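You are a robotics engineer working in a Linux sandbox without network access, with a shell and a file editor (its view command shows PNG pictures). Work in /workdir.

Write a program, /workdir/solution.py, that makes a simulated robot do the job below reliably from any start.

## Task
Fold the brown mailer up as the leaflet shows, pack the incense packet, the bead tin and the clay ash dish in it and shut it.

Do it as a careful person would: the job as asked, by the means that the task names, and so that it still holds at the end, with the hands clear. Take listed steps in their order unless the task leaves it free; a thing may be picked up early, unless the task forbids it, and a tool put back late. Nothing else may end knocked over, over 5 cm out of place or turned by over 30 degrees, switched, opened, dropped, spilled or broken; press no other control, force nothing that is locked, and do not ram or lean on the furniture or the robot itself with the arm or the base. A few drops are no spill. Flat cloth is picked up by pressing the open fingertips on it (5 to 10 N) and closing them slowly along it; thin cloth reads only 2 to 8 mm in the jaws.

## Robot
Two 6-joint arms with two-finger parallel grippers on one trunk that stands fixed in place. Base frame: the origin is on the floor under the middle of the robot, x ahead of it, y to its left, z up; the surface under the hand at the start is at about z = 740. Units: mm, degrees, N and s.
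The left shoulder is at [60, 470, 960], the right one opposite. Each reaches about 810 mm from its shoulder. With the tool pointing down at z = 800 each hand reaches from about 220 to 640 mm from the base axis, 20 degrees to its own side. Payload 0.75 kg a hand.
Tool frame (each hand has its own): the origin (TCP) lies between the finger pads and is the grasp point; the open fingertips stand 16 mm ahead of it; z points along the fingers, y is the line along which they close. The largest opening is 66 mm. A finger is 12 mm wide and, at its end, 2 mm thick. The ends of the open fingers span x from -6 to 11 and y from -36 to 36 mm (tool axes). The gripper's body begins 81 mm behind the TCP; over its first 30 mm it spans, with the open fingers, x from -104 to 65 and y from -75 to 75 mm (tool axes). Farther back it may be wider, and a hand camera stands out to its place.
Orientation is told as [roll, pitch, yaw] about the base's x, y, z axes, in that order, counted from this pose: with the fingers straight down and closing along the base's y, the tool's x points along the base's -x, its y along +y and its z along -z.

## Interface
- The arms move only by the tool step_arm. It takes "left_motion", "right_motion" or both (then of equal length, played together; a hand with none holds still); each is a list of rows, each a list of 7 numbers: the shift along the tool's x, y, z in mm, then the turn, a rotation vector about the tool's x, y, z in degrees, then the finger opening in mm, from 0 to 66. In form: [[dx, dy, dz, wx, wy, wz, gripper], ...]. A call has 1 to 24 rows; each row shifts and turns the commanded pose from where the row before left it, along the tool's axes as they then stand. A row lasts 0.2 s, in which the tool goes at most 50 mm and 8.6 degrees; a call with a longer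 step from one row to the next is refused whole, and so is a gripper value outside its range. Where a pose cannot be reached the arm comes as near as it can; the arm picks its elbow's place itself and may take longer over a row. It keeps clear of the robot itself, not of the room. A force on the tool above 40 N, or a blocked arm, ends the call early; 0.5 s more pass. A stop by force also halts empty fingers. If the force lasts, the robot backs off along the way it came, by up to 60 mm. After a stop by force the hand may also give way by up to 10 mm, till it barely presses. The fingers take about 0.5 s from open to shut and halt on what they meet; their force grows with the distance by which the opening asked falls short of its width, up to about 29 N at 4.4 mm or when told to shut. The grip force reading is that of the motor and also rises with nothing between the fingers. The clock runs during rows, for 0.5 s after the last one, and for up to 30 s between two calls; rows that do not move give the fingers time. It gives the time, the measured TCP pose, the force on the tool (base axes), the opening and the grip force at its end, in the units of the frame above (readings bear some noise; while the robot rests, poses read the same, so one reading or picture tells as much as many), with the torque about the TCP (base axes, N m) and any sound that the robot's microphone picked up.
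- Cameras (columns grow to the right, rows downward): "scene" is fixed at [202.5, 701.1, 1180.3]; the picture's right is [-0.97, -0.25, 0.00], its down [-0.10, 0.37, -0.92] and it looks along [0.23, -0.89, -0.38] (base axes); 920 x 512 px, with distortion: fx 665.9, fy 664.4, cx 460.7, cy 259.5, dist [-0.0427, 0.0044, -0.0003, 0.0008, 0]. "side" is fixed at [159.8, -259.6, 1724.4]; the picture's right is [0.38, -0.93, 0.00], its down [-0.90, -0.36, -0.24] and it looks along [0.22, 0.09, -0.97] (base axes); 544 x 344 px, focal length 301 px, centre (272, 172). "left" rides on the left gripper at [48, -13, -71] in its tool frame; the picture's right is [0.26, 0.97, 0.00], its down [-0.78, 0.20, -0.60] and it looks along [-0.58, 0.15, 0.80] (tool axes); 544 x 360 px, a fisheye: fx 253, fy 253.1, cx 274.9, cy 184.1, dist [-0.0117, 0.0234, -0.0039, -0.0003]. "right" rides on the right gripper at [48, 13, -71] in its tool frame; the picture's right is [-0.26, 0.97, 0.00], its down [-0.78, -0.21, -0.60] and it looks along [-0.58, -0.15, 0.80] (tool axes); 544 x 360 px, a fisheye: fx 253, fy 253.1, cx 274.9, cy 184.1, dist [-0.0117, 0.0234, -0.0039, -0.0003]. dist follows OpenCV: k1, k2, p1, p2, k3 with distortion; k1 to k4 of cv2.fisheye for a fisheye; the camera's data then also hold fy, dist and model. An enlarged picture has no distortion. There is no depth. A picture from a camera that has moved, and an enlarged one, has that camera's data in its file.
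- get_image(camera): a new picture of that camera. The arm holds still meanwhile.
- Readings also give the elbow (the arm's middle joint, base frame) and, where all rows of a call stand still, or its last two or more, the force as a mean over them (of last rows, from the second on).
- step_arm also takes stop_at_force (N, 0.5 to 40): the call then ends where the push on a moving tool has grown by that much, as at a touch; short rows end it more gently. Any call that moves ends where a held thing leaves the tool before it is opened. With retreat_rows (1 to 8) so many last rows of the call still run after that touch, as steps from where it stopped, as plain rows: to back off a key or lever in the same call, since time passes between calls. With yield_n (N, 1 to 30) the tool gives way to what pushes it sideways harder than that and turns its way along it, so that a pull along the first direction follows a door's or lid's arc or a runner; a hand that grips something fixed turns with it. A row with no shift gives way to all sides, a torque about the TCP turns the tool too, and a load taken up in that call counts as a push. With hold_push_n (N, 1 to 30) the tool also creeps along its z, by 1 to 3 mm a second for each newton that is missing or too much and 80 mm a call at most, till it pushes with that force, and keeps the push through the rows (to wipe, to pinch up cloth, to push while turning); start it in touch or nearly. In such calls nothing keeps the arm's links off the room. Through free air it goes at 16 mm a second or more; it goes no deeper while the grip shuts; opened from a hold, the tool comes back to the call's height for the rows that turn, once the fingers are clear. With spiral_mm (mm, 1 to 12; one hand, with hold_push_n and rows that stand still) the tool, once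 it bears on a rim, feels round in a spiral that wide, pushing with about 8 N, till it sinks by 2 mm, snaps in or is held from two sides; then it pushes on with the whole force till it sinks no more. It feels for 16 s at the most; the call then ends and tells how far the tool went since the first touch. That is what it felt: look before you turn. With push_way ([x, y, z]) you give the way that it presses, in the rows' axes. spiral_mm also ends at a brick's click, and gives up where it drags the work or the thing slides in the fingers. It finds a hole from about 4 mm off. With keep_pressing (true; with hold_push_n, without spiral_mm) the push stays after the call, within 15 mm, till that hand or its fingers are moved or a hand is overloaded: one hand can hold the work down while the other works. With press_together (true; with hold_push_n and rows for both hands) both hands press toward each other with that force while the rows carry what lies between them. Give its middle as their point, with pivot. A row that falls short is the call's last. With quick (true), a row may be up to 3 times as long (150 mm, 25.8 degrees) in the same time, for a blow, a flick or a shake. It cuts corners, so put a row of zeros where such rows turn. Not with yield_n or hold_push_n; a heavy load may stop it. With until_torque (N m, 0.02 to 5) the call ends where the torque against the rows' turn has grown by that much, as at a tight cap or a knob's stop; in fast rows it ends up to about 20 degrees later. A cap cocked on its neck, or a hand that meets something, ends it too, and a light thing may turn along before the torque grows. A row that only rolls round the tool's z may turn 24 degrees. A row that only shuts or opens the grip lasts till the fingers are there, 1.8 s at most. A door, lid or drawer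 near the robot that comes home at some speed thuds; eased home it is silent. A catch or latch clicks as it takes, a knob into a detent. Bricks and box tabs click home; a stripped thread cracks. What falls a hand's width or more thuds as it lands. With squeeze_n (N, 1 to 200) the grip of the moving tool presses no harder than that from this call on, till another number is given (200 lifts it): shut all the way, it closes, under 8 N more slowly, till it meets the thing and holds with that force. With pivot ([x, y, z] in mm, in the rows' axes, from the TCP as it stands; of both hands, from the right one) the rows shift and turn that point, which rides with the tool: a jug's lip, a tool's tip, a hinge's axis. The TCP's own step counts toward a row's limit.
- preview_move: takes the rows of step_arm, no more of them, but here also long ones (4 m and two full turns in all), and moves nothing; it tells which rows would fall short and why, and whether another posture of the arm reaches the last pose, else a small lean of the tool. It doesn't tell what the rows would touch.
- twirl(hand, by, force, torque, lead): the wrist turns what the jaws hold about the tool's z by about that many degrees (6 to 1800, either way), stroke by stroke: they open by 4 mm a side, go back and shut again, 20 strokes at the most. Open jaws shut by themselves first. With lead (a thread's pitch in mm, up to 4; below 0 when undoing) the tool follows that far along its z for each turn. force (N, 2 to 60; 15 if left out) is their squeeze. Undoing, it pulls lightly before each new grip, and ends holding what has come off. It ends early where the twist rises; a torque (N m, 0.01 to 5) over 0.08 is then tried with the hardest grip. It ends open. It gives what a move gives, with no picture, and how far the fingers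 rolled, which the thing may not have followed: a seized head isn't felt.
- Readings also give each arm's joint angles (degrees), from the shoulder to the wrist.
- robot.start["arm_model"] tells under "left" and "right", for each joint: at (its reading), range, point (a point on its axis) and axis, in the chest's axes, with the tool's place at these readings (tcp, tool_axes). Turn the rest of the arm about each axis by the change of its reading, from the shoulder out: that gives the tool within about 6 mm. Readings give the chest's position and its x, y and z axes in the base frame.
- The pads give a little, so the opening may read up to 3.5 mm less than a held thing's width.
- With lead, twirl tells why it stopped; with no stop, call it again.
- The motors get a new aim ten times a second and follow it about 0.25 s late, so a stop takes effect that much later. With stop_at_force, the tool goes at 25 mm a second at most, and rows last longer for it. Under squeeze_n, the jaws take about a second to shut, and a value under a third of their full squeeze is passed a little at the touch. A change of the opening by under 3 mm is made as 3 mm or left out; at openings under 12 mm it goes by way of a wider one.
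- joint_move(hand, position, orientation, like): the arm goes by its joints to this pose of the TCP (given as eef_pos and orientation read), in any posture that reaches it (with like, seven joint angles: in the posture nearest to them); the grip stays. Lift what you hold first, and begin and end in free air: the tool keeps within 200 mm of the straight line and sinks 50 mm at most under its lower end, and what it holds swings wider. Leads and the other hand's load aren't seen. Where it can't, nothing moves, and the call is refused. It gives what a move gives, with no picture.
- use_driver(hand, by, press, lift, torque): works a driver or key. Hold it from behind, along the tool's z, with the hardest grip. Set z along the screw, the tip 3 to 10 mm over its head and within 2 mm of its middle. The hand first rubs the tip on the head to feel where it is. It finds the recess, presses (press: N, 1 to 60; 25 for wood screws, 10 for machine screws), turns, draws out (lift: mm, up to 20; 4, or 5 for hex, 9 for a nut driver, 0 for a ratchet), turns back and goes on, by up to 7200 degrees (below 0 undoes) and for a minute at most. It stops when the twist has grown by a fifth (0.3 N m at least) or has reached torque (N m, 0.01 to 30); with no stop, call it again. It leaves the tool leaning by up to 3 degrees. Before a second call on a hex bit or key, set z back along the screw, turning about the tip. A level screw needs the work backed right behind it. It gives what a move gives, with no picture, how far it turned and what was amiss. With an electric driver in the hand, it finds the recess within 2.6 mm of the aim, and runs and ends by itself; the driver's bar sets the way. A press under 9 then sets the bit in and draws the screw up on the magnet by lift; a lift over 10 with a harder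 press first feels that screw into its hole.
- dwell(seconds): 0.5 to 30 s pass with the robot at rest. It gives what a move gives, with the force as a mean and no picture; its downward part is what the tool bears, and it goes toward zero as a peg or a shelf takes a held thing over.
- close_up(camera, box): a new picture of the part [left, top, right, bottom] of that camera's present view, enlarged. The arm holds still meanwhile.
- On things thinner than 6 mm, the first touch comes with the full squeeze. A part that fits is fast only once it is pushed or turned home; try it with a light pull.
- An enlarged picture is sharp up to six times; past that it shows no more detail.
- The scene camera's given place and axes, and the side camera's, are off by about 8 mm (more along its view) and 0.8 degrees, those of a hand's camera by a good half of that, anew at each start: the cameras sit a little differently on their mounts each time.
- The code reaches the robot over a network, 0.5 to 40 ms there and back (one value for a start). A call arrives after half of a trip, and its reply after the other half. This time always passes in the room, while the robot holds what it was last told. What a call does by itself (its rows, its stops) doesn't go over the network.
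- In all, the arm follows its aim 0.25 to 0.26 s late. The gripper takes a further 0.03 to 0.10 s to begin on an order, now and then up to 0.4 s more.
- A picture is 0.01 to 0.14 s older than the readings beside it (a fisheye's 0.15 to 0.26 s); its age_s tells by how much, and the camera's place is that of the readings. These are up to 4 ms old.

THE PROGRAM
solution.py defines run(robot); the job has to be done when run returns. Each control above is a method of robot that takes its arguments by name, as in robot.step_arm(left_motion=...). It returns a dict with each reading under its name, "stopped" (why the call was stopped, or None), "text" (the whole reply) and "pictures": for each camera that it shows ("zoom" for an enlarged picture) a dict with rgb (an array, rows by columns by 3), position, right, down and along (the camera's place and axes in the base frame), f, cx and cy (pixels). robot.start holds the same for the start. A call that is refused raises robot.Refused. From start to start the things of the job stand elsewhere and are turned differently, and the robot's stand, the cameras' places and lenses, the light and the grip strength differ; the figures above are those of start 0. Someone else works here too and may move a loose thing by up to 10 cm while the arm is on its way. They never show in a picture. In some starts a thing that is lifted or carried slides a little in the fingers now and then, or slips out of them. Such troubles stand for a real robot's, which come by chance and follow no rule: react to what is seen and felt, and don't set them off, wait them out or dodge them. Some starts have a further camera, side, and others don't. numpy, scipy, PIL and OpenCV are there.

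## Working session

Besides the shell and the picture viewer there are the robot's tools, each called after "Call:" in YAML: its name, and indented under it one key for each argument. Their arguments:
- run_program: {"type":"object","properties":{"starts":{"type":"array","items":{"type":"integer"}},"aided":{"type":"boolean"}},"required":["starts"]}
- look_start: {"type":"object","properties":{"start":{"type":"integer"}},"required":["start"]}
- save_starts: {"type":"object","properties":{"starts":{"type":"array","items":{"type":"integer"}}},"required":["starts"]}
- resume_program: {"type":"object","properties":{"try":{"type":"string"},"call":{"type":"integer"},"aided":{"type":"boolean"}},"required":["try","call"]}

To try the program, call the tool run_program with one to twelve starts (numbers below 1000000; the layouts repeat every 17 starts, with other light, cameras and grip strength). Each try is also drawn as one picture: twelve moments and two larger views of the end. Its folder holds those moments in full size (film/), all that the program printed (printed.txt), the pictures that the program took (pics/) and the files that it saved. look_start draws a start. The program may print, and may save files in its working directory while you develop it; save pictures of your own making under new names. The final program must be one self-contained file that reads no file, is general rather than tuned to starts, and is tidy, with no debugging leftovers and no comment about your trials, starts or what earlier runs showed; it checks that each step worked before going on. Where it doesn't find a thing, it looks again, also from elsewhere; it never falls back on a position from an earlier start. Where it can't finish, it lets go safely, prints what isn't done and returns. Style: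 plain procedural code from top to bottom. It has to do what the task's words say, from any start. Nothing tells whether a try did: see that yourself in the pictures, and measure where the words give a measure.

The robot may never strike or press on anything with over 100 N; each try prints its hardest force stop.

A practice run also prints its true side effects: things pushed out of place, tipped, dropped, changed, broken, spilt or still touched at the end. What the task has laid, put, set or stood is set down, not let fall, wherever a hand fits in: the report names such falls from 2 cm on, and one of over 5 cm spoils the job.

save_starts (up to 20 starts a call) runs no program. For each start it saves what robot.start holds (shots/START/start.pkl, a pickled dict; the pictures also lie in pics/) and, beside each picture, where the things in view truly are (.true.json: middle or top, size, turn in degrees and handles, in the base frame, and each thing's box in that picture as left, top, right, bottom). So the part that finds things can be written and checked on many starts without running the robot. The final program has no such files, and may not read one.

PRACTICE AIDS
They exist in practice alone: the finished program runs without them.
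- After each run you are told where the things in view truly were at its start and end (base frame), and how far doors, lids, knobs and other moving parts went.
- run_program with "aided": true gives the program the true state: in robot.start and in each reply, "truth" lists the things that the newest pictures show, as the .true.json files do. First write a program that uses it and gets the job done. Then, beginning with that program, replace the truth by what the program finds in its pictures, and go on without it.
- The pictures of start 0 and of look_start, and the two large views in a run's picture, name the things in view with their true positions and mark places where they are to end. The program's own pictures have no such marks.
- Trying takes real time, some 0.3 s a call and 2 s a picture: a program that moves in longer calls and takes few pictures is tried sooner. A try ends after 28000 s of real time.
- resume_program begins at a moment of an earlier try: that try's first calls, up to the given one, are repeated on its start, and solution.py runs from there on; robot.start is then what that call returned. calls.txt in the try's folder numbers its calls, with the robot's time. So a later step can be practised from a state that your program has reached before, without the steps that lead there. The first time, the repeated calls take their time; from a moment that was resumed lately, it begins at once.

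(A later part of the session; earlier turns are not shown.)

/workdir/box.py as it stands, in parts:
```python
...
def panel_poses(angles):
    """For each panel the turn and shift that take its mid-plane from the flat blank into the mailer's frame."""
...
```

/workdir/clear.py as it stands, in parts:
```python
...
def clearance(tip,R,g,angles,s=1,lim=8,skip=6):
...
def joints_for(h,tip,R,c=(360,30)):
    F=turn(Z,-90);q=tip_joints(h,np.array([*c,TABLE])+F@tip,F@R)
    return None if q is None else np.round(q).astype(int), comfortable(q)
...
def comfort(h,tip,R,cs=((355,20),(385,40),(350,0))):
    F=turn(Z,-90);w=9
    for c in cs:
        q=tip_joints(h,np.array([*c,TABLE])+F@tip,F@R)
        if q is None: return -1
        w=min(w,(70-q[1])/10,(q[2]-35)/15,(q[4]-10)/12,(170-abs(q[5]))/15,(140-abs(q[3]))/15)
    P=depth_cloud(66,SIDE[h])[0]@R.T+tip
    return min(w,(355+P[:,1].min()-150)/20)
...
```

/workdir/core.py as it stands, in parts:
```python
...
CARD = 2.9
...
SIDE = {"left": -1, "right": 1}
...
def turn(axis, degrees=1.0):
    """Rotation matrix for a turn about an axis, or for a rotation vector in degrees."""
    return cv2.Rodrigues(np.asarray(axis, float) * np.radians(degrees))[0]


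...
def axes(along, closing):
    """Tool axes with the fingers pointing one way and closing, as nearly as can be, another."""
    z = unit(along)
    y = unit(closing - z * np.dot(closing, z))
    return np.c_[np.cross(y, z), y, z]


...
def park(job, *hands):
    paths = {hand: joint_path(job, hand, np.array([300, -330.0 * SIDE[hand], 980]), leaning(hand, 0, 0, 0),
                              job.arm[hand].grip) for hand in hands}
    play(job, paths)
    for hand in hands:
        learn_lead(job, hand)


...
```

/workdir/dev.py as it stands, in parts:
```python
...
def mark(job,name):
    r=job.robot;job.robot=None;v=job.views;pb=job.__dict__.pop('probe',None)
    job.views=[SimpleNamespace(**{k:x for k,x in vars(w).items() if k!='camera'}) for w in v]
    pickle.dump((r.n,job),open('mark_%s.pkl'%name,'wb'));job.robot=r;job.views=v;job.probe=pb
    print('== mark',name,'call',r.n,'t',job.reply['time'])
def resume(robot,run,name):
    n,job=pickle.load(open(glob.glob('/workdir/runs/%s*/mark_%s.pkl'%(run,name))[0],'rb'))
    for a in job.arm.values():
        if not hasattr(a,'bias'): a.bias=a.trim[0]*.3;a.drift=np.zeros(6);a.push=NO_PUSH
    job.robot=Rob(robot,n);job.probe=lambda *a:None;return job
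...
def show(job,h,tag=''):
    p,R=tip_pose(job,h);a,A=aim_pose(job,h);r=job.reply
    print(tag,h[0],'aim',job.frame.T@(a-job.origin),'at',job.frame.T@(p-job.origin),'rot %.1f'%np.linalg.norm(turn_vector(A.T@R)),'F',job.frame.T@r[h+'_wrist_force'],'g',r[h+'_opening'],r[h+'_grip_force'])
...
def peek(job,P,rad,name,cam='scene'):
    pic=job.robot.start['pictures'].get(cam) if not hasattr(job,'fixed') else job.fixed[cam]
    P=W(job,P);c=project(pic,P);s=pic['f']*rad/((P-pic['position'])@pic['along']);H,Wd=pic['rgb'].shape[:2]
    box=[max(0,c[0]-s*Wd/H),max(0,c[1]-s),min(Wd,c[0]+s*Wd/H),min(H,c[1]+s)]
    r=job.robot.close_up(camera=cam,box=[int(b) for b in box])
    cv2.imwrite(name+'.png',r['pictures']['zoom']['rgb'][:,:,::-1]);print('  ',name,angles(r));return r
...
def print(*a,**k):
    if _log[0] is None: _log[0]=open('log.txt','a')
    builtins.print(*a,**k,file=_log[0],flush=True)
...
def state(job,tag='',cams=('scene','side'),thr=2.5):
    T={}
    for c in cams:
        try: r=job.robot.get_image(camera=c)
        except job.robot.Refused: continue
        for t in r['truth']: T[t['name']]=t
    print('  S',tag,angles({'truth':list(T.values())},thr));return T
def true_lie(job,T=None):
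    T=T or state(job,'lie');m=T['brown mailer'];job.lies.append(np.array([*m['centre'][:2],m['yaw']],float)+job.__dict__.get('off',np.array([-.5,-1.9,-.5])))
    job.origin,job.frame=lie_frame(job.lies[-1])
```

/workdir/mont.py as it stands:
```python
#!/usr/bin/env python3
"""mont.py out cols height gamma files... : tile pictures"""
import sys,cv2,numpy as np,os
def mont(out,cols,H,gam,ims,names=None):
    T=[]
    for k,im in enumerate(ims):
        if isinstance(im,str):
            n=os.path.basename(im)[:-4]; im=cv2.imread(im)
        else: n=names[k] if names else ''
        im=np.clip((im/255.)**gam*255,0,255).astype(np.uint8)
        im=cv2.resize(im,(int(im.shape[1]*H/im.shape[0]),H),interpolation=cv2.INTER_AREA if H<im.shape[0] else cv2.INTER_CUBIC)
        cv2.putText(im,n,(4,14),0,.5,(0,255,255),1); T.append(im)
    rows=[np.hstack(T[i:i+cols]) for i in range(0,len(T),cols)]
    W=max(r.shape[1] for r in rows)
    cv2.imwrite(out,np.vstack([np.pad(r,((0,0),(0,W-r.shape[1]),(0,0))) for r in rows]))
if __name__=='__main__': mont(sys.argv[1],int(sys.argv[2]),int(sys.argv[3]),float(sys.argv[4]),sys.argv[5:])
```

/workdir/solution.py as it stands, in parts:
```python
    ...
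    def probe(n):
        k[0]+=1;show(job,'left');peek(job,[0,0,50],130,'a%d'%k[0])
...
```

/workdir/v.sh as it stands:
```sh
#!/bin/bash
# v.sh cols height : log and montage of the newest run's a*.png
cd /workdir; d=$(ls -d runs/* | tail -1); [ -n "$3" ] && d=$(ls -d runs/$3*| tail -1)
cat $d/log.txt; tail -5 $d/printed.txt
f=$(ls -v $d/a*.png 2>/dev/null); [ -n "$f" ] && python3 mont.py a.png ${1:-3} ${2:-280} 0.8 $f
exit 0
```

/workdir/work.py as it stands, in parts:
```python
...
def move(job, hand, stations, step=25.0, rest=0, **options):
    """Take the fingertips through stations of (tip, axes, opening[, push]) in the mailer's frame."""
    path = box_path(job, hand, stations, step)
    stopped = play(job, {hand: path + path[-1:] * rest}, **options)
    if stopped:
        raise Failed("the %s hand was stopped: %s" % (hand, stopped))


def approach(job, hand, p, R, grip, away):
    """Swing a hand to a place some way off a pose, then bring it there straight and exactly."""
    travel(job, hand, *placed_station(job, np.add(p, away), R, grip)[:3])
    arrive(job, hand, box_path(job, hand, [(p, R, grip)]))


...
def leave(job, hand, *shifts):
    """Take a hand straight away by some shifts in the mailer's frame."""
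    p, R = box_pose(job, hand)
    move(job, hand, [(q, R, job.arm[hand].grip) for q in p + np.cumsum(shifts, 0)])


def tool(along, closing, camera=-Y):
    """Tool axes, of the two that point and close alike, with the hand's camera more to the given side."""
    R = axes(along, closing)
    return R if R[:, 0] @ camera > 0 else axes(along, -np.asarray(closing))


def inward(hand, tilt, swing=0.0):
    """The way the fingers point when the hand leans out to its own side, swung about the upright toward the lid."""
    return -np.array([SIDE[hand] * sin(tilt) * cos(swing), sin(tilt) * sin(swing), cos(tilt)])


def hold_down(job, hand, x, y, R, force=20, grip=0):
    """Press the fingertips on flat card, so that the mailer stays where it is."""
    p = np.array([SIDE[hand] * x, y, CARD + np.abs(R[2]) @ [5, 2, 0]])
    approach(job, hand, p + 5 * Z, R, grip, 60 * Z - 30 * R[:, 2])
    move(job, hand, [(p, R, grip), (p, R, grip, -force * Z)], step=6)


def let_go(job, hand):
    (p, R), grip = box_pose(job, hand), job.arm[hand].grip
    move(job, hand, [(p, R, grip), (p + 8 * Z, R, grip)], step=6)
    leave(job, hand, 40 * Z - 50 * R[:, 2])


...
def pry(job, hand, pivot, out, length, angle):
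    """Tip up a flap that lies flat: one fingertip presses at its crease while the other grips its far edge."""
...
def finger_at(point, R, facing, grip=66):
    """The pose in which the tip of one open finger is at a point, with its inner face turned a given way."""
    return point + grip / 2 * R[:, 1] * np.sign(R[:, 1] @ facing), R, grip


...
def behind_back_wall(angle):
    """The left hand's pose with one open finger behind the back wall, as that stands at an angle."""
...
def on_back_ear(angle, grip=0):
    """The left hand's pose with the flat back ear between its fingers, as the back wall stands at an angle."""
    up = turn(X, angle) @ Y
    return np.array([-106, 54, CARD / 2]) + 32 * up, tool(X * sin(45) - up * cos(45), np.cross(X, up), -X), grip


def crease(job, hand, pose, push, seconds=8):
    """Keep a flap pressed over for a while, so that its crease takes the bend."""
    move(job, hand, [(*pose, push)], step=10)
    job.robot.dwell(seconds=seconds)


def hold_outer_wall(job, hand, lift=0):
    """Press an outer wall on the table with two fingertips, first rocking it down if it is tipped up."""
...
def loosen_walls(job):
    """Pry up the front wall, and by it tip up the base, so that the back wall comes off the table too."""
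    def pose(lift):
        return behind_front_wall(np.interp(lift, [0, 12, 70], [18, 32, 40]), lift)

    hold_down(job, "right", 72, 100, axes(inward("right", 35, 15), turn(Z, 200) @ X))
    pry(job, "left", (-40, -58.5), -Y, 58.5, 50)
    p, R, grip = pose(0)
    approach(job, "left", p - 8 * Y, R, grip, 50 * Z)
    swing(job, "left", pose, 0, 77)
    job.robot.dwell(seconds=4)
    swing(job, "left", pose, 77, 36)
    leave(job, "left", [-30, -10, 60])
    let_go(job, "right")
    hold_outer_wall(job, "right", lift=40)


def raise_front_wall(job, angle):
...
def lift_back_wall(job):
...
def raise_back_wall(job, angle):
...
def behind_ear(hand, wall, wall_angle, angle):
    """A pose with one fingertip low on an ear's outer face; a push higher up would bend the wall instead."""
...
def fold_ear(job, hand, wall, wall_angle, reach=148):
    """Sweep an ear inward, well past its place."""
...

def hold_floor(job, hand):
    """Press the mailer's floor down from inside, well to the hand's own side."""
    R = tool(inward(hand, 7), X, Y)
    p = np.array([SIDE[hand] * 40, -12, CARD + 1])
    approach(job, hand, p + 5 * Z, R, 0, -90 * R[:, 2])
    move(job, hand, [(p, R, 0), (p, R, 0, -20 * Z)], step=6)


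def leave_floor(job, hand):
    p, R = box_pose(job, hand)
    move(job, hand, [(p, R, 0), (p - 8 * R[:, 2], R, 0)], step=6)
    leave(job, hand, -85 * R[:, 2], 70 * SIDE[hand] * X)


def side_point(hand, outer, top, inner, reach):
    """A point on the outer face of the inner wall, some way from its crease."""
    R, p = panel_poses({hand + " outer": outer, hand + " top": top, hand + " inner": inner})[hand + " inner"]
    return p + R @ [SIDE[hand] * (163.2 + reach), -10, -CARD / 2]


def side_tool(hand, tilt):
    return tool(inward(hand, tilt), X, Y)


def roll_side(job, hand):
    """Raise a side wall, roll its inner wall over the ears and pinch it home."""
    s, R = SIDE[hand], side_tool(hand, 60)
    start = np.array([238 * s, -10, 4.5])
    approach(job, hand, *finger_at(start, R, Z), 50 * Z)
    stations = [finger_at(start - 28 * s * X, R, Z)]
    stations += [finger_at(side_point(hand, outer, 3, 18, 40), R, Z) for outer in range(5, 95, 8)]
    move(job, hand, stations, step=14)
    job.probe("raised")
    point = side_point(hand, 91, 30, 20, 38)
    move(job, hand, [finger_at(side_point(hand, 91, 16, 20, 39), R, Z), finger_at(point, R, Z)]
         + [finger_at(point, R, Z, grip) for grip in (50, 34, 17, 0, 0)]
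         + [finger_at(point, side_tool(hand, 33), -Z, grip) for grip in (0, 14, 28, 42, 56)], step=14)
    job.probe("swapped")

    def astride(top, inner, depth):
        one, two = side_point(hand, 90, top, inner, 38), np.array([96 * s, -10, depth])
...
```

```bash
cd /workdir && python3 - <<'E'
s=open('work.py').read()
s=s[:s.index('def hold_floor')]
s+='''def hold_floor(job, hand):
    """Press the mailer's floor down with one open finger, the hand astride the side wall on its own side."""
    R = tool(inward(hand, 16), X, Y)
    p, _, grip = finger_at(np.array([SIDE[hand] * 58, -14, CARD]), R, SIDE[hand] * X)
    approach(job, hand, p + 5 * Z, R, grip, 80 * Z)
    move(job, hand, [(p, R, grip), (p, R, grip, -18 * Z)], step=6)


def on_inner_wall(hand, outer, top, inner, reach):
    """A point on the outer face of an inner wall, some way from its crease."""
    R, p = panel_poses({hand + " outer": outer, hand + " top": top, hand + " inner": inner})[hand + " inner"]
    return p + R @ [SIDE[hand] * (163.2 + reach), -14, -CARD / 2]


def raise_side(job, hand):
    """Slip a finger under the tipped-up inner wall, and by it raise the outer wall and bend its top over."""
    s, R = SIDE[hand], tool(inward(hand, 55), X, -Y)
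    start = np.array([240 * s, -14, 4.5])
    approach(job, hand, *finger_at(start, R, Z), 50 * Z)
    folds = [(outer, 3) for outer in range(5, 95, 8)] + [(91, top) for top in range(12, 70, 10)]
    stations = [finger_at(on_inner_wall(hand, outer, top, 14, 40), R, Z) for outer, top in folds]
    move(job, hand, [finger_at(start - 30 * s * X, R, Z)] + stations[:6], step=14)
    job.probe("half")
    move(job, hand, stations[6:], step=14)
    job.probe("raised")
    job.robot.dwell(seconds=3)
    move(job, hand, stations[:5:-1])
    leave(job, hand, 50 * s * X + 30 * Z)


def roll_side(job, hand):
    """Sweep the inner wall over the ears with one finger, the other coming down outside, and pinch it home."""
    s = SIDE[hand]

    def pose(point, grip, tilt=12):
        return finger_at(point, tool(inward(hand, tilt), X, Y), s * X, grip)

    def astride(inner, tilt):
        point = on_inner_wall(hand, 90, 90, inner, 38)
        return pose(point, (96 - s * point[0]) / cos(tilt), tilt)

    approach(job, hand, *pose(np.array([195 * s, -14, 92]), 58), 40 * Z)
    job.probe("sprung")
    move(job, hand, [pose(on_inner_wall(hand, 90, top, 10, 36) + 4 * s * X, 58) for top in range(10, 45, 10)], step=14)
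    job.probe("over")
    move(job, hand, [pose(on_inner_wall(hand, 90, top, 10, 38), 58) for top in range(50, 85, 10)], step=10)
    job.probe("level")
    move(job, hand, [astride(20, 12), astride(33, 10), astride(45, 8)], step=8)
    job.probe("down")
    move(job, hand, [astride(60, 4), astride(75, 0)], step=8)
    job.probe("nearly")
    p, R = np.array([89.9 * s, -14, 24]), tool(-Z, X, Y)
    move(job, hand, [(p, R, 0)], rest=5)
    job.probe("shut")
    move(job, hand, [(p, R, 30), (p, R, 30), (p + 70 * Z, R, 30)])
'''
open('work.py','w').write(s)
E
cat > t1.py <<'E'
from work import *
from clear import *
np.set_printoptions(precision=1,suppress=True,linewidth=200)
def chk(hand,tag,st,A,lim=12):
    print(hand[0],tag,st[0],round(st[2]),joints_for(hand,st[0],st[1],(355,10))[0],'%.1f'%comfort(hand,st[0],st[1]),[c for c in clearance(*st,A,SIDE[hand],lim=lim,skip=16)])
hand='left';s=-1
base={'front':78,'back':86,**{h+' '+w+' ear':88 for h in SIDE for w in('front','back')}}
A=lambda o,t,i:{**base,hand+' outer':o,hand+' top':t,hand+' inner':i}
R=tool(inward(hand,55),X,-Y)
for o,t in((5,3),(45,3),(90,3),(91,62)): chk(hand,'A%d/%d'%(o,t),finger_at(on_inner_wall(hand,o,t,14,40),R,Z),A(o,t,14))
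def pose(point, grip, tilt=12): return finger_at(point, tool(inward(hand, tilt), X, Y), s * X, grip)
chk(hand,'B0',pose(np.array([195 * s, -14, 92]), 58),A(45,30,12))
for t in (10,40,80): chk(hand,'B%d'%t,pose(on_inner_wall(hand,90,t,10,38),58),A(90,t,10))
chk(hand,'end',(np.array([89.9 * s, -14, 24]), tool(-Z, X, Y),10),A(90,90,90))
for h in SIDE:
    R=tool(inward(h,16),X,Y);chk(h,'hold',finger_at(np.array([SIDE[h]*58,-14,CARD]),R,SIDE[h]*X),{**base,h+' outer':90,h+' top':90,h+' inner':90})
print('ears')
I={'left inner':15,'right inner':15}
for w in('back','front'):
    for a in(-24,10,40,70,90,120,145): chk('left',w+str(a),behind_ear('left',w,82,a),{**I,'front':82,'back':82,'left %s ear'%w:max(a,0)},lim=14)
for a in (18,40,70,100,140): chk('left','bw%d'%a,behind_back_wall(a),{**I,'front':82,'back':max(a,50)},lim=14)
for a in (50,104): chk('left','ear%d'%a,on_back_ear(a),{**I,'front':82,'back':a},lim=14)
chk('right','holdo',(np.array([142,-8,6]),tool(inward('right',40),Y,X),66),{**I,'front':82,'back':82},lim=20)
E
python3 t1.py
```

```text
l A5/3 [-181.6  -14.    48.6] 66 [ 20  29 131  94  51 -65] 2.9 ['f+/left inner -3(d18)']
l A45/3 [-143.6  -14.   112.9] 66 [ 26  18 128  89  47 -47] 3.0 ['f+/left inner 8(d18)']
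l A90/3 [-63.6 -14.  137.1] 66 [ 38  20 118  89  40 -35] 2.4 []
l A91/62 [-28.3 -14.  105.1] 66 [ 42  27 113  95  38 -39] 2.2 ['f+/left inner 6(d18)', 'dummy/left wing 1(d106)']
l B0 [-223.4  -14.    86. ] 58 [  35   12  121   15   41 -156] 0.4 []
l B10 [-108.7  -14.   101.5] 58 [  48   21  102   11   48 -139] 1.6 ['f+/left inner -1(d18)']
l B40 [-88.9 -14.   89.3] 58 [  50   25   99   11   47 -137] 1.8 ['f+/left inner 11(d18)']
l B80 [-76.7 -14.   61.1] 58 [  51   29   98   11   44 -137] 1.8 []
l end [-89.9 -14.   24. ] 10 [  53   37   91    0   52 -127] 2.5 ['f+/left front ear 5(d36)', 'f+/left back ear 8(d28)', 'f+/left outer 7(d18)', 'f+/left top 1(d41)', 'f+/left inner -22(d18)', 'f-/left front ear 2(d26)', 'f-/left back ear 7(d28)', 'f-/left outer -22(d39)', 'f-/left top 2(d41)', 'f-/left inner 7(d36)', 'cam/lid 11(d86)', 'cam/left wing 11(d86)']
l hold [-89.7 -14.   -6.2] 66 [  48   35  104   22   30 -150] 0.9 ['f+/left top 10(d70)', 'f+/left inner 9(d66)', 'f-/table -1', 'cam/left wing 9(d86)']
r hold [ 89.7 -14.   -6.2] 66 [  50   37  100   20   32 -146] 1.5 ['f+/table -1', 'f-/right top 10(d70)', 'f-/right inner 9(d66)', 'cam/right wing 9(d86)']
ears
l back-24 [-133.3   55.2   12.8] 40 [  23   46   95   63   60 -133] 2.2 ['f-/left inner 11(d18)']
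l back10 [-137.6   34.3   15.7] 40 [  24   43  101   65   58 -136] 2.2 ['f+/left back ear 3(d18)', 'f-/left inner 13(d18)']
l back40 [-127.4   20.    18.4] 29 [  26   40  108   74   51 -138] 2.1 ['f+/left back ear 6(d18)', 'cam/left inner 11(d86)']
l back70 [-109.6    9.8   20.3] 21 [  30   37  114   87   44 -141] 1.9 ['f+/left back ear 9(d18)', 'cam/left inner 9(d86)']
l back90 [-94.6   6.3  20.9] 20 [  34   36  118  101   39 -145] 1.6 ['f+/left back ear 10(d18)']
l back120 [-73.6  18.   20.4] 3 [  39   36  117  114   33 -147] 1.5 ['f+/left back ear 7(d18)', 'f-/left back ear 11(d18)', 'rail/left wing 11(d91)']
l back145 [-59.3  30.3  18.9] 0 [  40   38  113  113   31 -144] 1.7 ['f+/back 11(d52)', 'f+/lid 13(d49)', 'f+/left back ear 2(d18)', 'f+/left wing 9(d62)', 'f-/left back ear 9(d18)', 'rail/left front ear 7(d91)', 'rail/left wing 1(d91)']
l front-24 [-130.7  -54.1   12.8] 40 [  41   30  137  136   38 -168] 0.1 ['f+/left inner 14(d18)']
l front10 [-134.8  -33.1   15.8] 40 [  37   30  135  129   37 -164] 0.4 ['f-/left front ear -4(d18)']
l front40 [-126.3  -19.7   18.4] 29 [  36   31  130  119   36 -157] 0.8 ['f-/left front ear 5(d18)', 'cam/left inner 13(d86)']
l front70 [-109.9   -9.9   20.3] 21 [  36   32  125  110   35 -150] 1.3 ['f-/left front ear 8(d18)', 'cam/left inner 13(d86)']
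l front90 [-96.   -6.4  20.9] 20 [  37   33  121  106   35 -146] 1.5 ['f-/left front ear 8(d18)']
l front120 [-73.8 -18.1  20.4] 3 [  40   35  118  102   35 -143] 1.7 ['f+/left front ear 10(d18)', 'f-/left front ear 4(d18)', 'rail/left wing 10(d91)']
l front145 [-59.  -30.7  18.9] 0 [  43   35  118  104   34 -143] 1.7 ['f+/left front ear 7(d18)', 'f-/front 4(d54)', 'f-/left front ear -24(d18)']
l bw18 [-60.4  94.5  44.6] 66 [ 28  48  95  96  54 -62] 2.0 ['f+/back 13(d23)', 'f+/left back ear -17(d46)', 'rail/table 13', 'rail/left wing 9(d91)', 'dummy/left wing 13(d106)']
l bw40 [-65.7  73.3  57.4] 66 [ 27  47  99  97  60 -89] 2.2 ['f+/back 4(d18)', 'f+/lid 10(d18)', 'f+/left back ear -17(d28)', 'f+/left wing 4(d62)']
l bw70 [-77.2  43.1  62.6] 66 [  25   48   96   86   69 -114] 2.1 ['f+/back 3(d18)', 'f+/lid 5(d18)', 'f+/left back ear 2(d18)', 'f+/left wing 3(d18)', 'rail/left wing 13(d91)']
l bw100 [-89.9  18.4  56.5] 66 [  26   50   88   69   78 -126] 1.8 ['f+/back 10(d18)', 'f+/lid 11(d18)', 'f+/left back ear 9(d18)', 'f+/left wing 11(d18)', 'f-/left wing 14(d66)']
l bw140 [-101.2   -1.9   32.6] 66 [  30   53   78   50   83 -140] 1.5 ['f+/back 12(d18)', 'f+/left back ear 12(d18)', 'f-/left back ear 14(d34)']
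l ear50 [-106.    74.6   26. ] 0 [ 23  56  74  59  76 -79] 1.1 ['f+/left back ear -13(d18)', 'f+/left wing 4(d62)', 'f-/left back ear -13(d18)', 'f-/left wing 4(d62)']
l ear104 [-106.    46.3   32.5] 0 [  34   33  117  103   30 -156] 0.9 ['f+/left back ear -13(d18)', 'f+/left wing 4(d62)', 'f-/left back ear -13(d18)', 'f-/left wing 4(d62)']
r holdo [142  -8   6] 66 [  35   33  120   87   32 -134] 1.8 ['f+/right front ear 7(d18)', 'f+/right inner 9(d18)', 'f-/right back ear 19(d39)', 'f-/right inner 9(d18)']
```

```bash
cd /workdir && python3 - <<'E'
s=open('work.py').read()
s=s.replace('''    R = tool(inward(hand, 16), X, Y)
    p, _, grip = finger_at(np.array([SIDE[hand] * 58, -14, CARD]), R, SIDE[hand] * X)''','''    R = tool(inward(hand, -3), X, Y)
    p, _, grip = finger_at(np.array([SIDE[hand] * 66, -18, CARD]), R, SIDE[hand] * X)''')
s=s.replace('''*finger_at(start, R, Z), 50 * Z)
    folds = [(outer, 3) for outer in range(5, 95, 8)] + [(91, top) for top in range(12, 70, 10)]
    stations = [finger_at(on_inner_wall(hand, outer, top, 14, 40), R, Z) for outer, top in folds]
    move(job, hand, [finger_at(start - 30 * s * X, R, Z)] + stations[:6], step=14)''','''*finger_at(start, R, Z, 45), 50 * Z)
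    folds = [(outer, 3) for outer in range(5, 95, 8)] + [(91, top) for top in range(12, 60, 10)]
    stations = [finger_at(on_inner_wall(hand, outer, top, 14, 40), R, Z, 45) for outer, top in folds]
    move(job, hand, [finger_at(start - 30 * s * X, R, Z, 45)] + stations[:6], step=14)''')
s=s.replace('''    hold_down(job, "right", 72, 100, axes(inward("right", 35, 15), turn(Z, 200) @ X))
    pry(job, "left", (-40''','''    hold_outer_wall(job, "left")
    pry(job, "right", (165, 0), X, 58.4, 38)
    hold_down(job, "right", 72, 100, axes(inward("right", 35, 15), turn(Z, 200) @ X))
    let_go(job, "left")
    pry(job, "left", (-165, 0), -X, 58.4, 38)
    pry(job, "left", (-40''')
open('work.py','w').write(s)
E
cat > solution.py <<'E'
import sys; sys.path.insert(0,'/workdir')
from dev import *
def run(robot):
    job=resume(robot,'023_start4','drag');k=[0]
    job.fixed=pickle.load(open('/workdir/shots/4/start.pkl','rb'))['pictures']
    def probe(n):
        if n in('shut','up'): print(n,[(job.reply[h+'_opening'],job.reply[h+'_grip_force']) for h in SIDE])
    job.probe=probe
    true_lie(job)
    loosen_walls(job);peek(job,[0,0,50],150,'a1');true_lie(job,state(job))
    mark(job,'loose')
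    raise_front_wall(job,20);lift_back_wall(job);raise_back_wall(job,58);state(job)
    mark(job,'walls')
    fold_ear(job,'left','back',82,142);fold_ear(job,'left','front',82,142);peek(job,[0,0,50],150,'a2');state(job)
    hold_outer_wall(job,'left');let_go(job,'right');state(job)
    fold_ear(job,'right','back',78,142);fold_ear(job,'right','front',78,142);peek(job,[0,0,50],150,'a3');state(job)
    mark(job,'ears')
E
grep -n "drag" runs/023_start4/solution.py runs/023_start4/log.txt; grep -n "fixed" -r runs/039_start4/solution.py runs/03*/solution.py | head -3
```

```text
runs/023_start4/solution.py:10:    drag(job,np.array([max(355,job.lies[0][0]),25,-90.]))
runs/023_start4/solution.py:13:    mark(job,'drag')
runs/023_start4/log.txt:9:== mark drag call 63 t 96.6
```

Call:
resume_program:
  try: "023_start4"
  call: 63
  aided: true

```text
start 4: the program ran to its end; ended at 385 s after 148 calls; force stops 0; side effects: mailer left side is still touched; picture: runs/041_start4/film.png
truly, at the start (base frame, mm): brown mailer middle [373.0, -67.0, 741.0], turned -77.0 degrees; incense packet middle [321.0, -357.0, 749.0], turned 145.0 degrees; brown mailer inside top [377.0, -66.0, 743.0], turned -77.0 degrees; bead tin middle [567.0, 291.0, 749.0], turned 32.0 degrees; clay ash dish middle [567.0, -237.0, 748.0], turned -143.0 degrees; brown mailer left outer wall middle [345.0, 55.0, 741.0], turned to -0.0 degrees (shut 90.0, open 0.0); brown mailer left wall top middle [337.0, 89.0, 741.0], turned to 0.0 degrees (shut 90.0, open 0.0); brown mailer left inner wall middle [329.0, 122.0, 741.0], turned to 0.0 degrees (shut 90.0, open 0.0); brown mailer left back ear middle [429.0, 63.0, 741.0], turned to 0.0 degrees (shut 90.0, open 0.0);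 brown mailer left front ear middle [265.0, 25.0, 741.0], turned to -0.0 degrees (shut 90.0, open 0.0); brown mailer right front ear middle [317.0, -197.0, 741.0], turned to -0.0 degrees (shut 90.0, open 0.0); brown mailer right wall top middle [410.0, -222.0, 741.0], turned to 0.0 degrees (shut 90.0, open 0.0); brown mailer right outer wall middle [402.0, -188.0, 741.0], turned to -0.0 degrees (shut 90.0, open 0.0); brown mailer right inner wall middle [418.0, -256.0, 741.0], turned to 0.0 degrees (shut 90.0, open 0.0); brown mailer back wall middle [457.0, -47.0, 741.0], turned to -0.0 degrees (shut 90.0, open 0.0); brown mailer front wall middle [290.0, -86.0, 741.0], turned to 0.0 degrees (shut 90.0, open 0.0)
truly, at the end (base frame, mm): brown mailer middle [369.0, 22.0, 742.0], turned -88.0 degrees; incense packet middle [321.0, -357.0, 749.0], turned 145.0 degrees; brown mailer inside top [373.0, 23.0, 743.0], turned -88.0 degrees; bead tin middle [567.0, 291.0, 749.0], turned 32.0 degrees; clay ash dish middle [567.0, -237.0, 748.0], turned -143.0 degrees; brown mailer left wall top middle [364.0, 182.0, 741.0], turned to 1.2 degrees (shut 90.0, open 0.0); brown mailer left outer wall middle [365.0, 147.0, 741.0], turned to -0.1 degrees (shut 90.0, open 0.0); brown mailer left inner wall middle [362.0, 215.0, 750.0], turned to 13.9 degrees (shut 90.0, open 0.0); brown mailer left front ear middle [328.0, 114.0, 776.0], turned to 83.1 degrees (shut 90.0, open 0.0); brown mailer right wall top middle [375.0, -137.0, 742.0], turned to 1.2 degrees (shut 90.0, open 0.0); brown mailer right inner wall middle [376.0, -171.0, 750.0], turned to 13.9 degrees (shut 90.0, open 0.0); brown mailer left back ear middle [405.0, 115.0, 777.0], turned to 87.7 degrees (shut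 90.0, open 0.0); brown mailer right front ear middle [335.0, -71.0, 776.0], turned to 83.8 degrees (shut 90.0, open 0.0); brown mailer right outer wall middle [374.0, -103.0, 742.0], turned to 0.0 degrees (shut 90.0, open 0.0); brown mailer right back ear middle [412.0, -70.0, 777.0], turned to 81.3 degrees (shut 90.0, open 0.0); brown mailer left lid wing middle [451.0, 131.0, 853.0], turned to -0.2 degrees (shut 90.0, open 0.0)
truly, parts that move: brown mailer left outer wall turns from 90 (shut) to 0 (open) degrees: -0 at the start, -1 to 0.7 on the way, -0.1 at the end; brown mailer left wall top turns from 90 (shut) to 0 (open) degrees: 0 at the start, -0.8 to 1.4 on the way, 1.2 at the end; brown mailer left inner wall turns from 90 (shut) to 0 (open) degrees: 0 at the start, 0 to 39.6 on the way, 13.9 at the end; brown mailer left back ear turns from 90 (shut) to 0 (open) degrees: 0 at the start, -10.1 to 148 on the way, 87.7 at the end; brown mailer left front ear turns from 90 (shut) to 0 (open) degrees: -0 at the start, -6.7 to 140.3 on the way, 83.1 at the end; brown mailer right front ear turns from 90 (shut) to 0 (open) degrees: -0 at the start, -6.7 to 141.5 on the way, 83.8 at the end; brown mailer right wall top turns from 90 (shut) to 0 (open) degrees: 0 at the start, -0.9 to 1.7 on the way, 1.2 at the end; brown mailer right outer wall turns from 90 (shut) to 0 (open) degrees: -0 at the start, -0.2 to 2.5 on the way, 0 at the end
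```

```bash
cd /workdir && ./v.sh 2 400
```

```text
  S lie  [([373.0, 20.0, 742.0], -88.0, 0)]
shut [(66.0, 0.4), (60.5, 8.5)]
up [(66.0, 0.1), (58.6, 8.4)]
shut [(59.8, 7.9), (0.0, 20.0)]
up [(58.6, 9.0), (0.0, 20.2)]
shut [(57.4, 7.6), (0.0, 20.2)]
up [(57.0, 8.2), (0.0, 19.9)]
   a1 rwt=1.1 riw=13.9 fw=43.8 bw=25.2 lwt=-0.6 [([372.0, 20.0, 742.0], -89.0, 0)]
  S  riw=13.9 fw=43.8 bw=25.2 [([372.0, 20.0, 742.0], -89.0, 0)]
== mark loose call 124 t 200.3
  S  riw=13.9 liw=14.0 [([369.0, 22.0, 742.0], -88.0, 0)]
== mark walls call 157 t 279.8
   a2 rwt=1.7 riw=13.9 lwt=-0.6 liw=13.9 rfe=-1.0 lfe=83.2 rbe=-0.9 lbe=87.8 [([369.0, 23.0, 742.0], -88.0, 0)]
  S  riw=13.9 liw=13.9 lfe=83.2 lbe=87.8 [([369.0, 23.0, 742.0], -88.0, 0)]
  S  liw=13.9 lfe=83.2 lbe=87.8 riw=13.9 [([369.0, 23.0, 742.0], -88.0, 0)]
   a3 lwt=1.2 liw=13.9 lfe=83.1 rwt=1.2 riw=13.9 lbe=87.7 rfe=83.8 rbe=81.3 [([369.0, 22.0, 742.0], -88.0, 0)]
  S  liw=13.9 lfe=83.1 riw=13.9 lbe=87.7 rfe=83.8 rbe=81.3 [([369.0, 22.0, 742.0], -88.0, 0)]
== mark ears call 211 t 384.7
```

View /workdir/a.png

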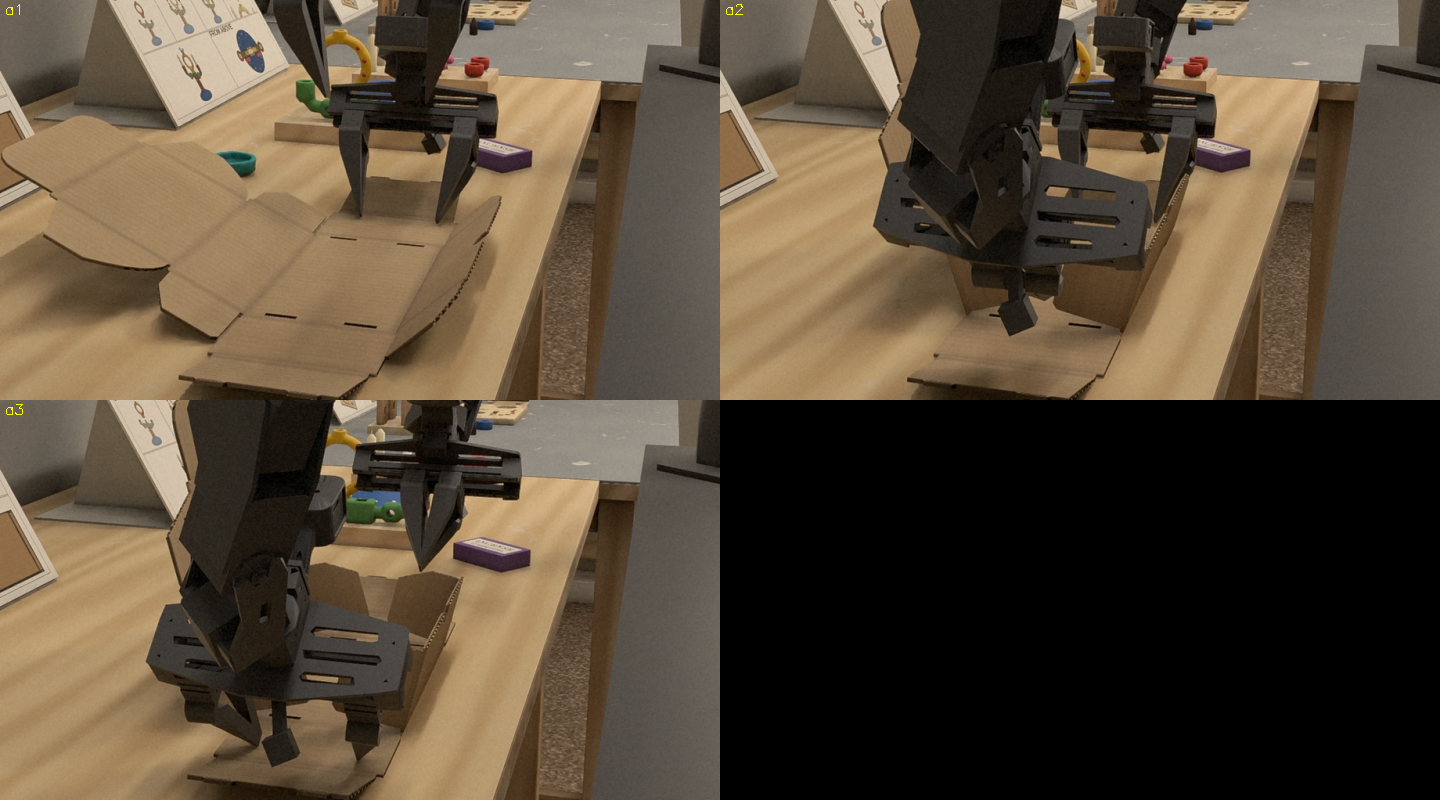

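```bash
cd /workdir && cat > solution.py <<'E'
import sys; sys.path.insert(0,'/workdir')
from dev import *
def run(robot):
    job=resume(robot,'041_start4','ears');k=[0]
    job.fixed=pickle.load(open('/workdir/shots/4/start.pkl','rb'))['pictures']
    def probe(n):
        k[0]+=1;show(job,'right',n);peek(job,[100,0,50],110,'a%d'%k[0],'side')
    job.probe=probe
    true_lie(job)
    raise_side(job,'right');roll_side(job,'right');park(job,'right');probe('end')
    mark(job,'rside')
E
```

```text
(no output)
```

Call:
resume_program:
  try: "041_start4"
  call: 211
  aided: true

```text
start 4: the program crashed; ended at 406 s after 13 calls; force stops 0; side effects: mailer right inner is still touched; mailer left side is still touched; picture: runs/042_start4/film.png
truly, at the start (base frame, mm): brown mailer middle [373.0, -67.0, 741.0], turned -77.0 degrees; incense packet middle [321.0, -357.0, 749.0], turned 145.0 degrees; brown mailer inside top [377.0, -66.0, 743.0], turned -77.0 degrees; bead tin middle [567.0, 291.0, 749.0], turned 32.0 degrees; clay ash dish middle [567.0, -237.0, 748.0], turned -143.0 degrees; brown mailer left outer wall middle [345.0, 55.0, 741.0], turned to -0.0 degrees (shut 90.0, open 0.0); brown mailer left wall top middle [337.0, 89.0, 741.0], turned to 0.0 degrees (shut 90.0, open 0.0); brown mailer left inner wall middle [329.0, 122.0, 741.0], turned to 0.0 degrees (shut 90.0, open 0.0); brown mailer left back ear middle [429.0, 63.0, 741.0], turned to 0.0 degrees (shut 90.0, open 0.0); brown mailer left front ear middle [265.0, 25.0, 741.0], turned to -0.0 degrees (shut 90.0, open 0.0); brown mailer right front ear middle [317.0, -197.0, 741.0], turned to -0.0 degrees (shut 90.0, open 0.0); brown mailer right wall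 top middle [410.0, -222.0, 741.0], turned to 0.0 degrees (shut 90.0, open 0.0); brown mailer right outer wall middle [402.0, -188.0, 741.0], turned to -0.0 degrees (shut 90.0, open 0.0); brown mailer right inner wall middle [418.0, -256.0, 741.0], turned to 0.0 degrees (shut 90.0, open 0.0); brown mailer back wall middle [457.0, -47.0, 741.0], turned to -0.0 degrees (shut 90.0, open 0.0); brown mailer front wall middle [290.0, -86.0, 741.0], turned to 0.0 degrees (shut 90.0, open 0.0)
truly, at the end (base frame, mm): brown mailer middle [373.0, 24.0, 747.0], turned -87.0 degrees; incense packet middle [321.0, -357.0, 749.0], turned 145.0 degrees; brown mailer inside top [377.0, 24.0, 749.0], turned -87.0 degrees; bead tin middle [567.0, 291.0, 749.0], turned 32.0 degrees; clay ash dish middle [567.0, -237.0, 748.0], turned -143.0 degrees; brown mailer left wall top middle [364.0, 183.0, 742.0], turned to 1.2 degrees (shut 90.0, open 0.0); brown mailer left outer wall middle [366.0, 149.0, 741.0], turned to 3.7 degrees (shut 90.0, open 0.0); brown mailer right inner wall middle [379.0, -73.0, 854.0], turned to -6.4 degrees (shut 90.0, open 0.0); brown mailer left inner wall middle [362.0, 217.0, 750.0], turned to 13.9 degrees (shut 90.0, open 0.0); brown mailer right wall top middle [378.0, -69.0, 820.0], turned to -0.1 degrees (shut 90.0, open 0.0); brown mailer left front ear middle [323.0, 116.0, 779.0], turned to 82.9 degrees (shut 90.0, open 0.0); brown mailer left back ear middle [415.0, 120.0, 779.0], turned to 87.5 degrees (shut 90.0, open 0.0); brown mailer right front ear middle [334.0, -66.0, 790.0], turned to 89.2 degrees (shut 90.0, open 0.0); brown mailer right outer wall middle [378.0, -69.0, 785.0], turned to 86.2 degrees (shut 90.0, open 0.0); brown mailer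 right back ear middle [426.0, -61.0, 791.0], turned to 88.4 degrees (shut 90.0, open 0.0); brown mailer right lid wing middle [488.0, -68.0, 855.0], turned to 0.3 degrees (shut 90.0, open 0.0)
truly, parts that move: brown mailer left outer wall turns from 90 (shut) to 0 (open) degrees: -0 at the start, -1 to 13.8 on the way, 3.7 at the end; brown mailer left wall top turns from 90 (shut) to 0 (open) degrees: 0 at the start, -0.8 to 1.4 on the way, 1.2 at the end; brown mailer left inner wall turns from 90 (shut) to 0 (open) degrees: 0 at the start, 0 to 39.6 on the way, 13.9 at the end; brown mailer left back ear turns from 90 (shut) to 0 (open) degrees: 0 at the start, -10.1 to 148 on the way, 87.5 at the end; brown mailer left front ear turns from 90 (shut) to 0 (open) degrees: -0 at the start, -6.7 to 140.3 on the way, 82.9 at the end; brown mailer right front ear turns from 90 (shut) to 0 (open) degrees: -0 at the start, -6.7 to 153.2 on the way, 89.2 at the end; brown mailer right wall top turns from 90 (shut) to 0 (open) degrees: 0 at the start, -3.9 to 4.7 on the way, -0.1 at the end; brown mailer right outer wall turns from 90 (shut) to 0 (open) degrees: -0 at the start, -0.2 to 112.7 on the way, 86.2 at the end
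Traceback (most recent call last):
  File "solution.py", line 10, in run
    raise_side(job,'right');roll_side(job,'right');park(job,'right');probe('end')
    ~~~~~~~~~~^^^^^^^^^^^^^
  File "/workdir/work.py", line 283, in raise_side
    move(job, hand, stations[:5:-1])
    ~~~~^^^^^^^^^^^^^^^^^^^^^^^^^^^^
  File "/workdir/work.py", line 18, in move
    raise Failed("the %s hand was stopped: %s" % (hand, stopped))
core.Failed: the right hand was stopped: stopped in row 8 (right hand): the held thing left the tool; the commanded pose is now the measured one
```

```bash
cd /workdir && ./v.sh 2 400 | head -20
```

```text
  S lie liw=13.9 lfe=83.1 riw=13.9 lbe=87.7 rfe=83.8 rbe=81.3 [([369.0, 22.0, 742.0], -88.0, 0)]
half r aim [149.6 -14.  104.3] at [153.1 -14.8 101.7] rot 0.7 F [ 0.4  0.1 -2.5] g 45.6 0.4
   a1 riw=18.4 lwt=1.2 low=13.8 rwt=3.0 liw=13.9 lfe=83.0 lbe=87.6 row=7.6 rfe=83.8 rbe=81.3 [([369.0, 25.0, 764.0], -88.0, 14)]
raised r aim [ 37.4 -14.  104. ] at [54.2 -9.1 96.4] rot 1.6 F [18.2 -8.6  9.1] g 46.2 4.1
   a2 riw=-28.2 lwt=1.2 low=3.0 rwt=4.6 liw=13.9 lfe=82.9 row=107.3 lbe=87.5 rfe=153.2 rbe=151.3 fw=68.1 [([373.0, 24.0, 746.0], -87.0, 3)]
   [224] STOP stopped in row 8 (right hand): the held thing left the tool; the commanded pose is now the measured one
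    move(job, hand, stations[:5:-1])
    ~~~~^^^^^^^^^^^^^^^^^^^^^^^^^^^^
  File "/workdir/work.py", line 18, in move
    raise Failed("the %s hand was stopped: %s" % (hand, stopped))
core.Failed: the right hand was stopped: stopped in row 8 (right hand): the held thing left the tool; the commanded pose is now the measured one
```

View /workdir/a.png

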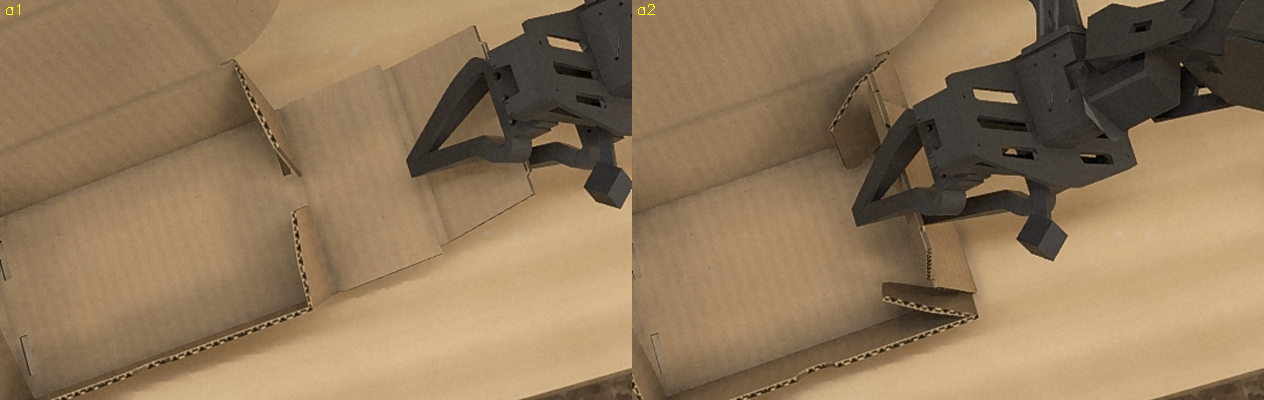

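View /workdir/runs/042_start4/film.png

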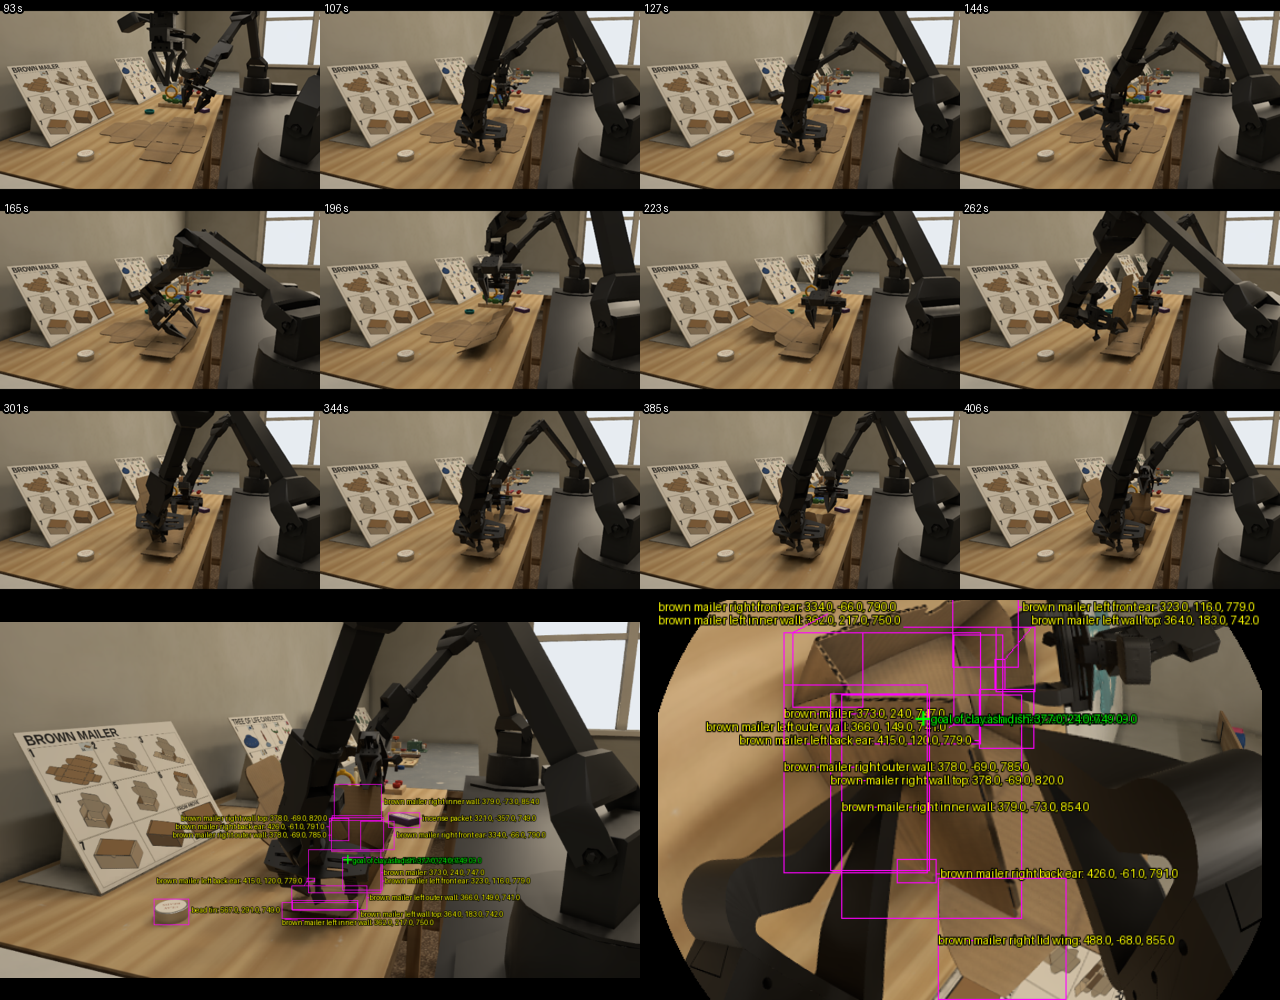

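```bash
cd /workdir && python3 - <<'E'
s=open('work.py').read()
s=s.replace('finger_at(start, R, Z, 45)','finger_at(start, R, Z)').replace('40), R, Z, 45)','40), R, Z)').replace('s * X, R, Z, 45)','s * X, R, Z)')
s=s.replace('SIDE[hand] * 66, -18','SIDE[hand] * 58, -18')
open('work.py','w').write(s)
E
cat > solution.py <<'E'
import sys; sys.path.insert(0,'/workdir')
from dev import *
def run(robot):
    job=resume(robot,'041_start4','ears');k=[0]
    job.fixed=pickle.load(open('/workdir/shots/4/start.pkl','rb'))['pictures']
    def probe(n):
        k[0]+=1;show(job,'right',n);peek(job,[100,0,50],110,'a%d'%k[0],'side')
    job.probe=probe
    true_lie(job)
    let_go(job,'left');leave(job,'left',[0,0,60]);hold_floor(job,'left');show(job,'left');mark(job,'held')
    raise_side(job,'right');roll_side(job,'right');park(job,'right');probe('end')
    mark(job,'rside')
E
```

```text
(no output)
```

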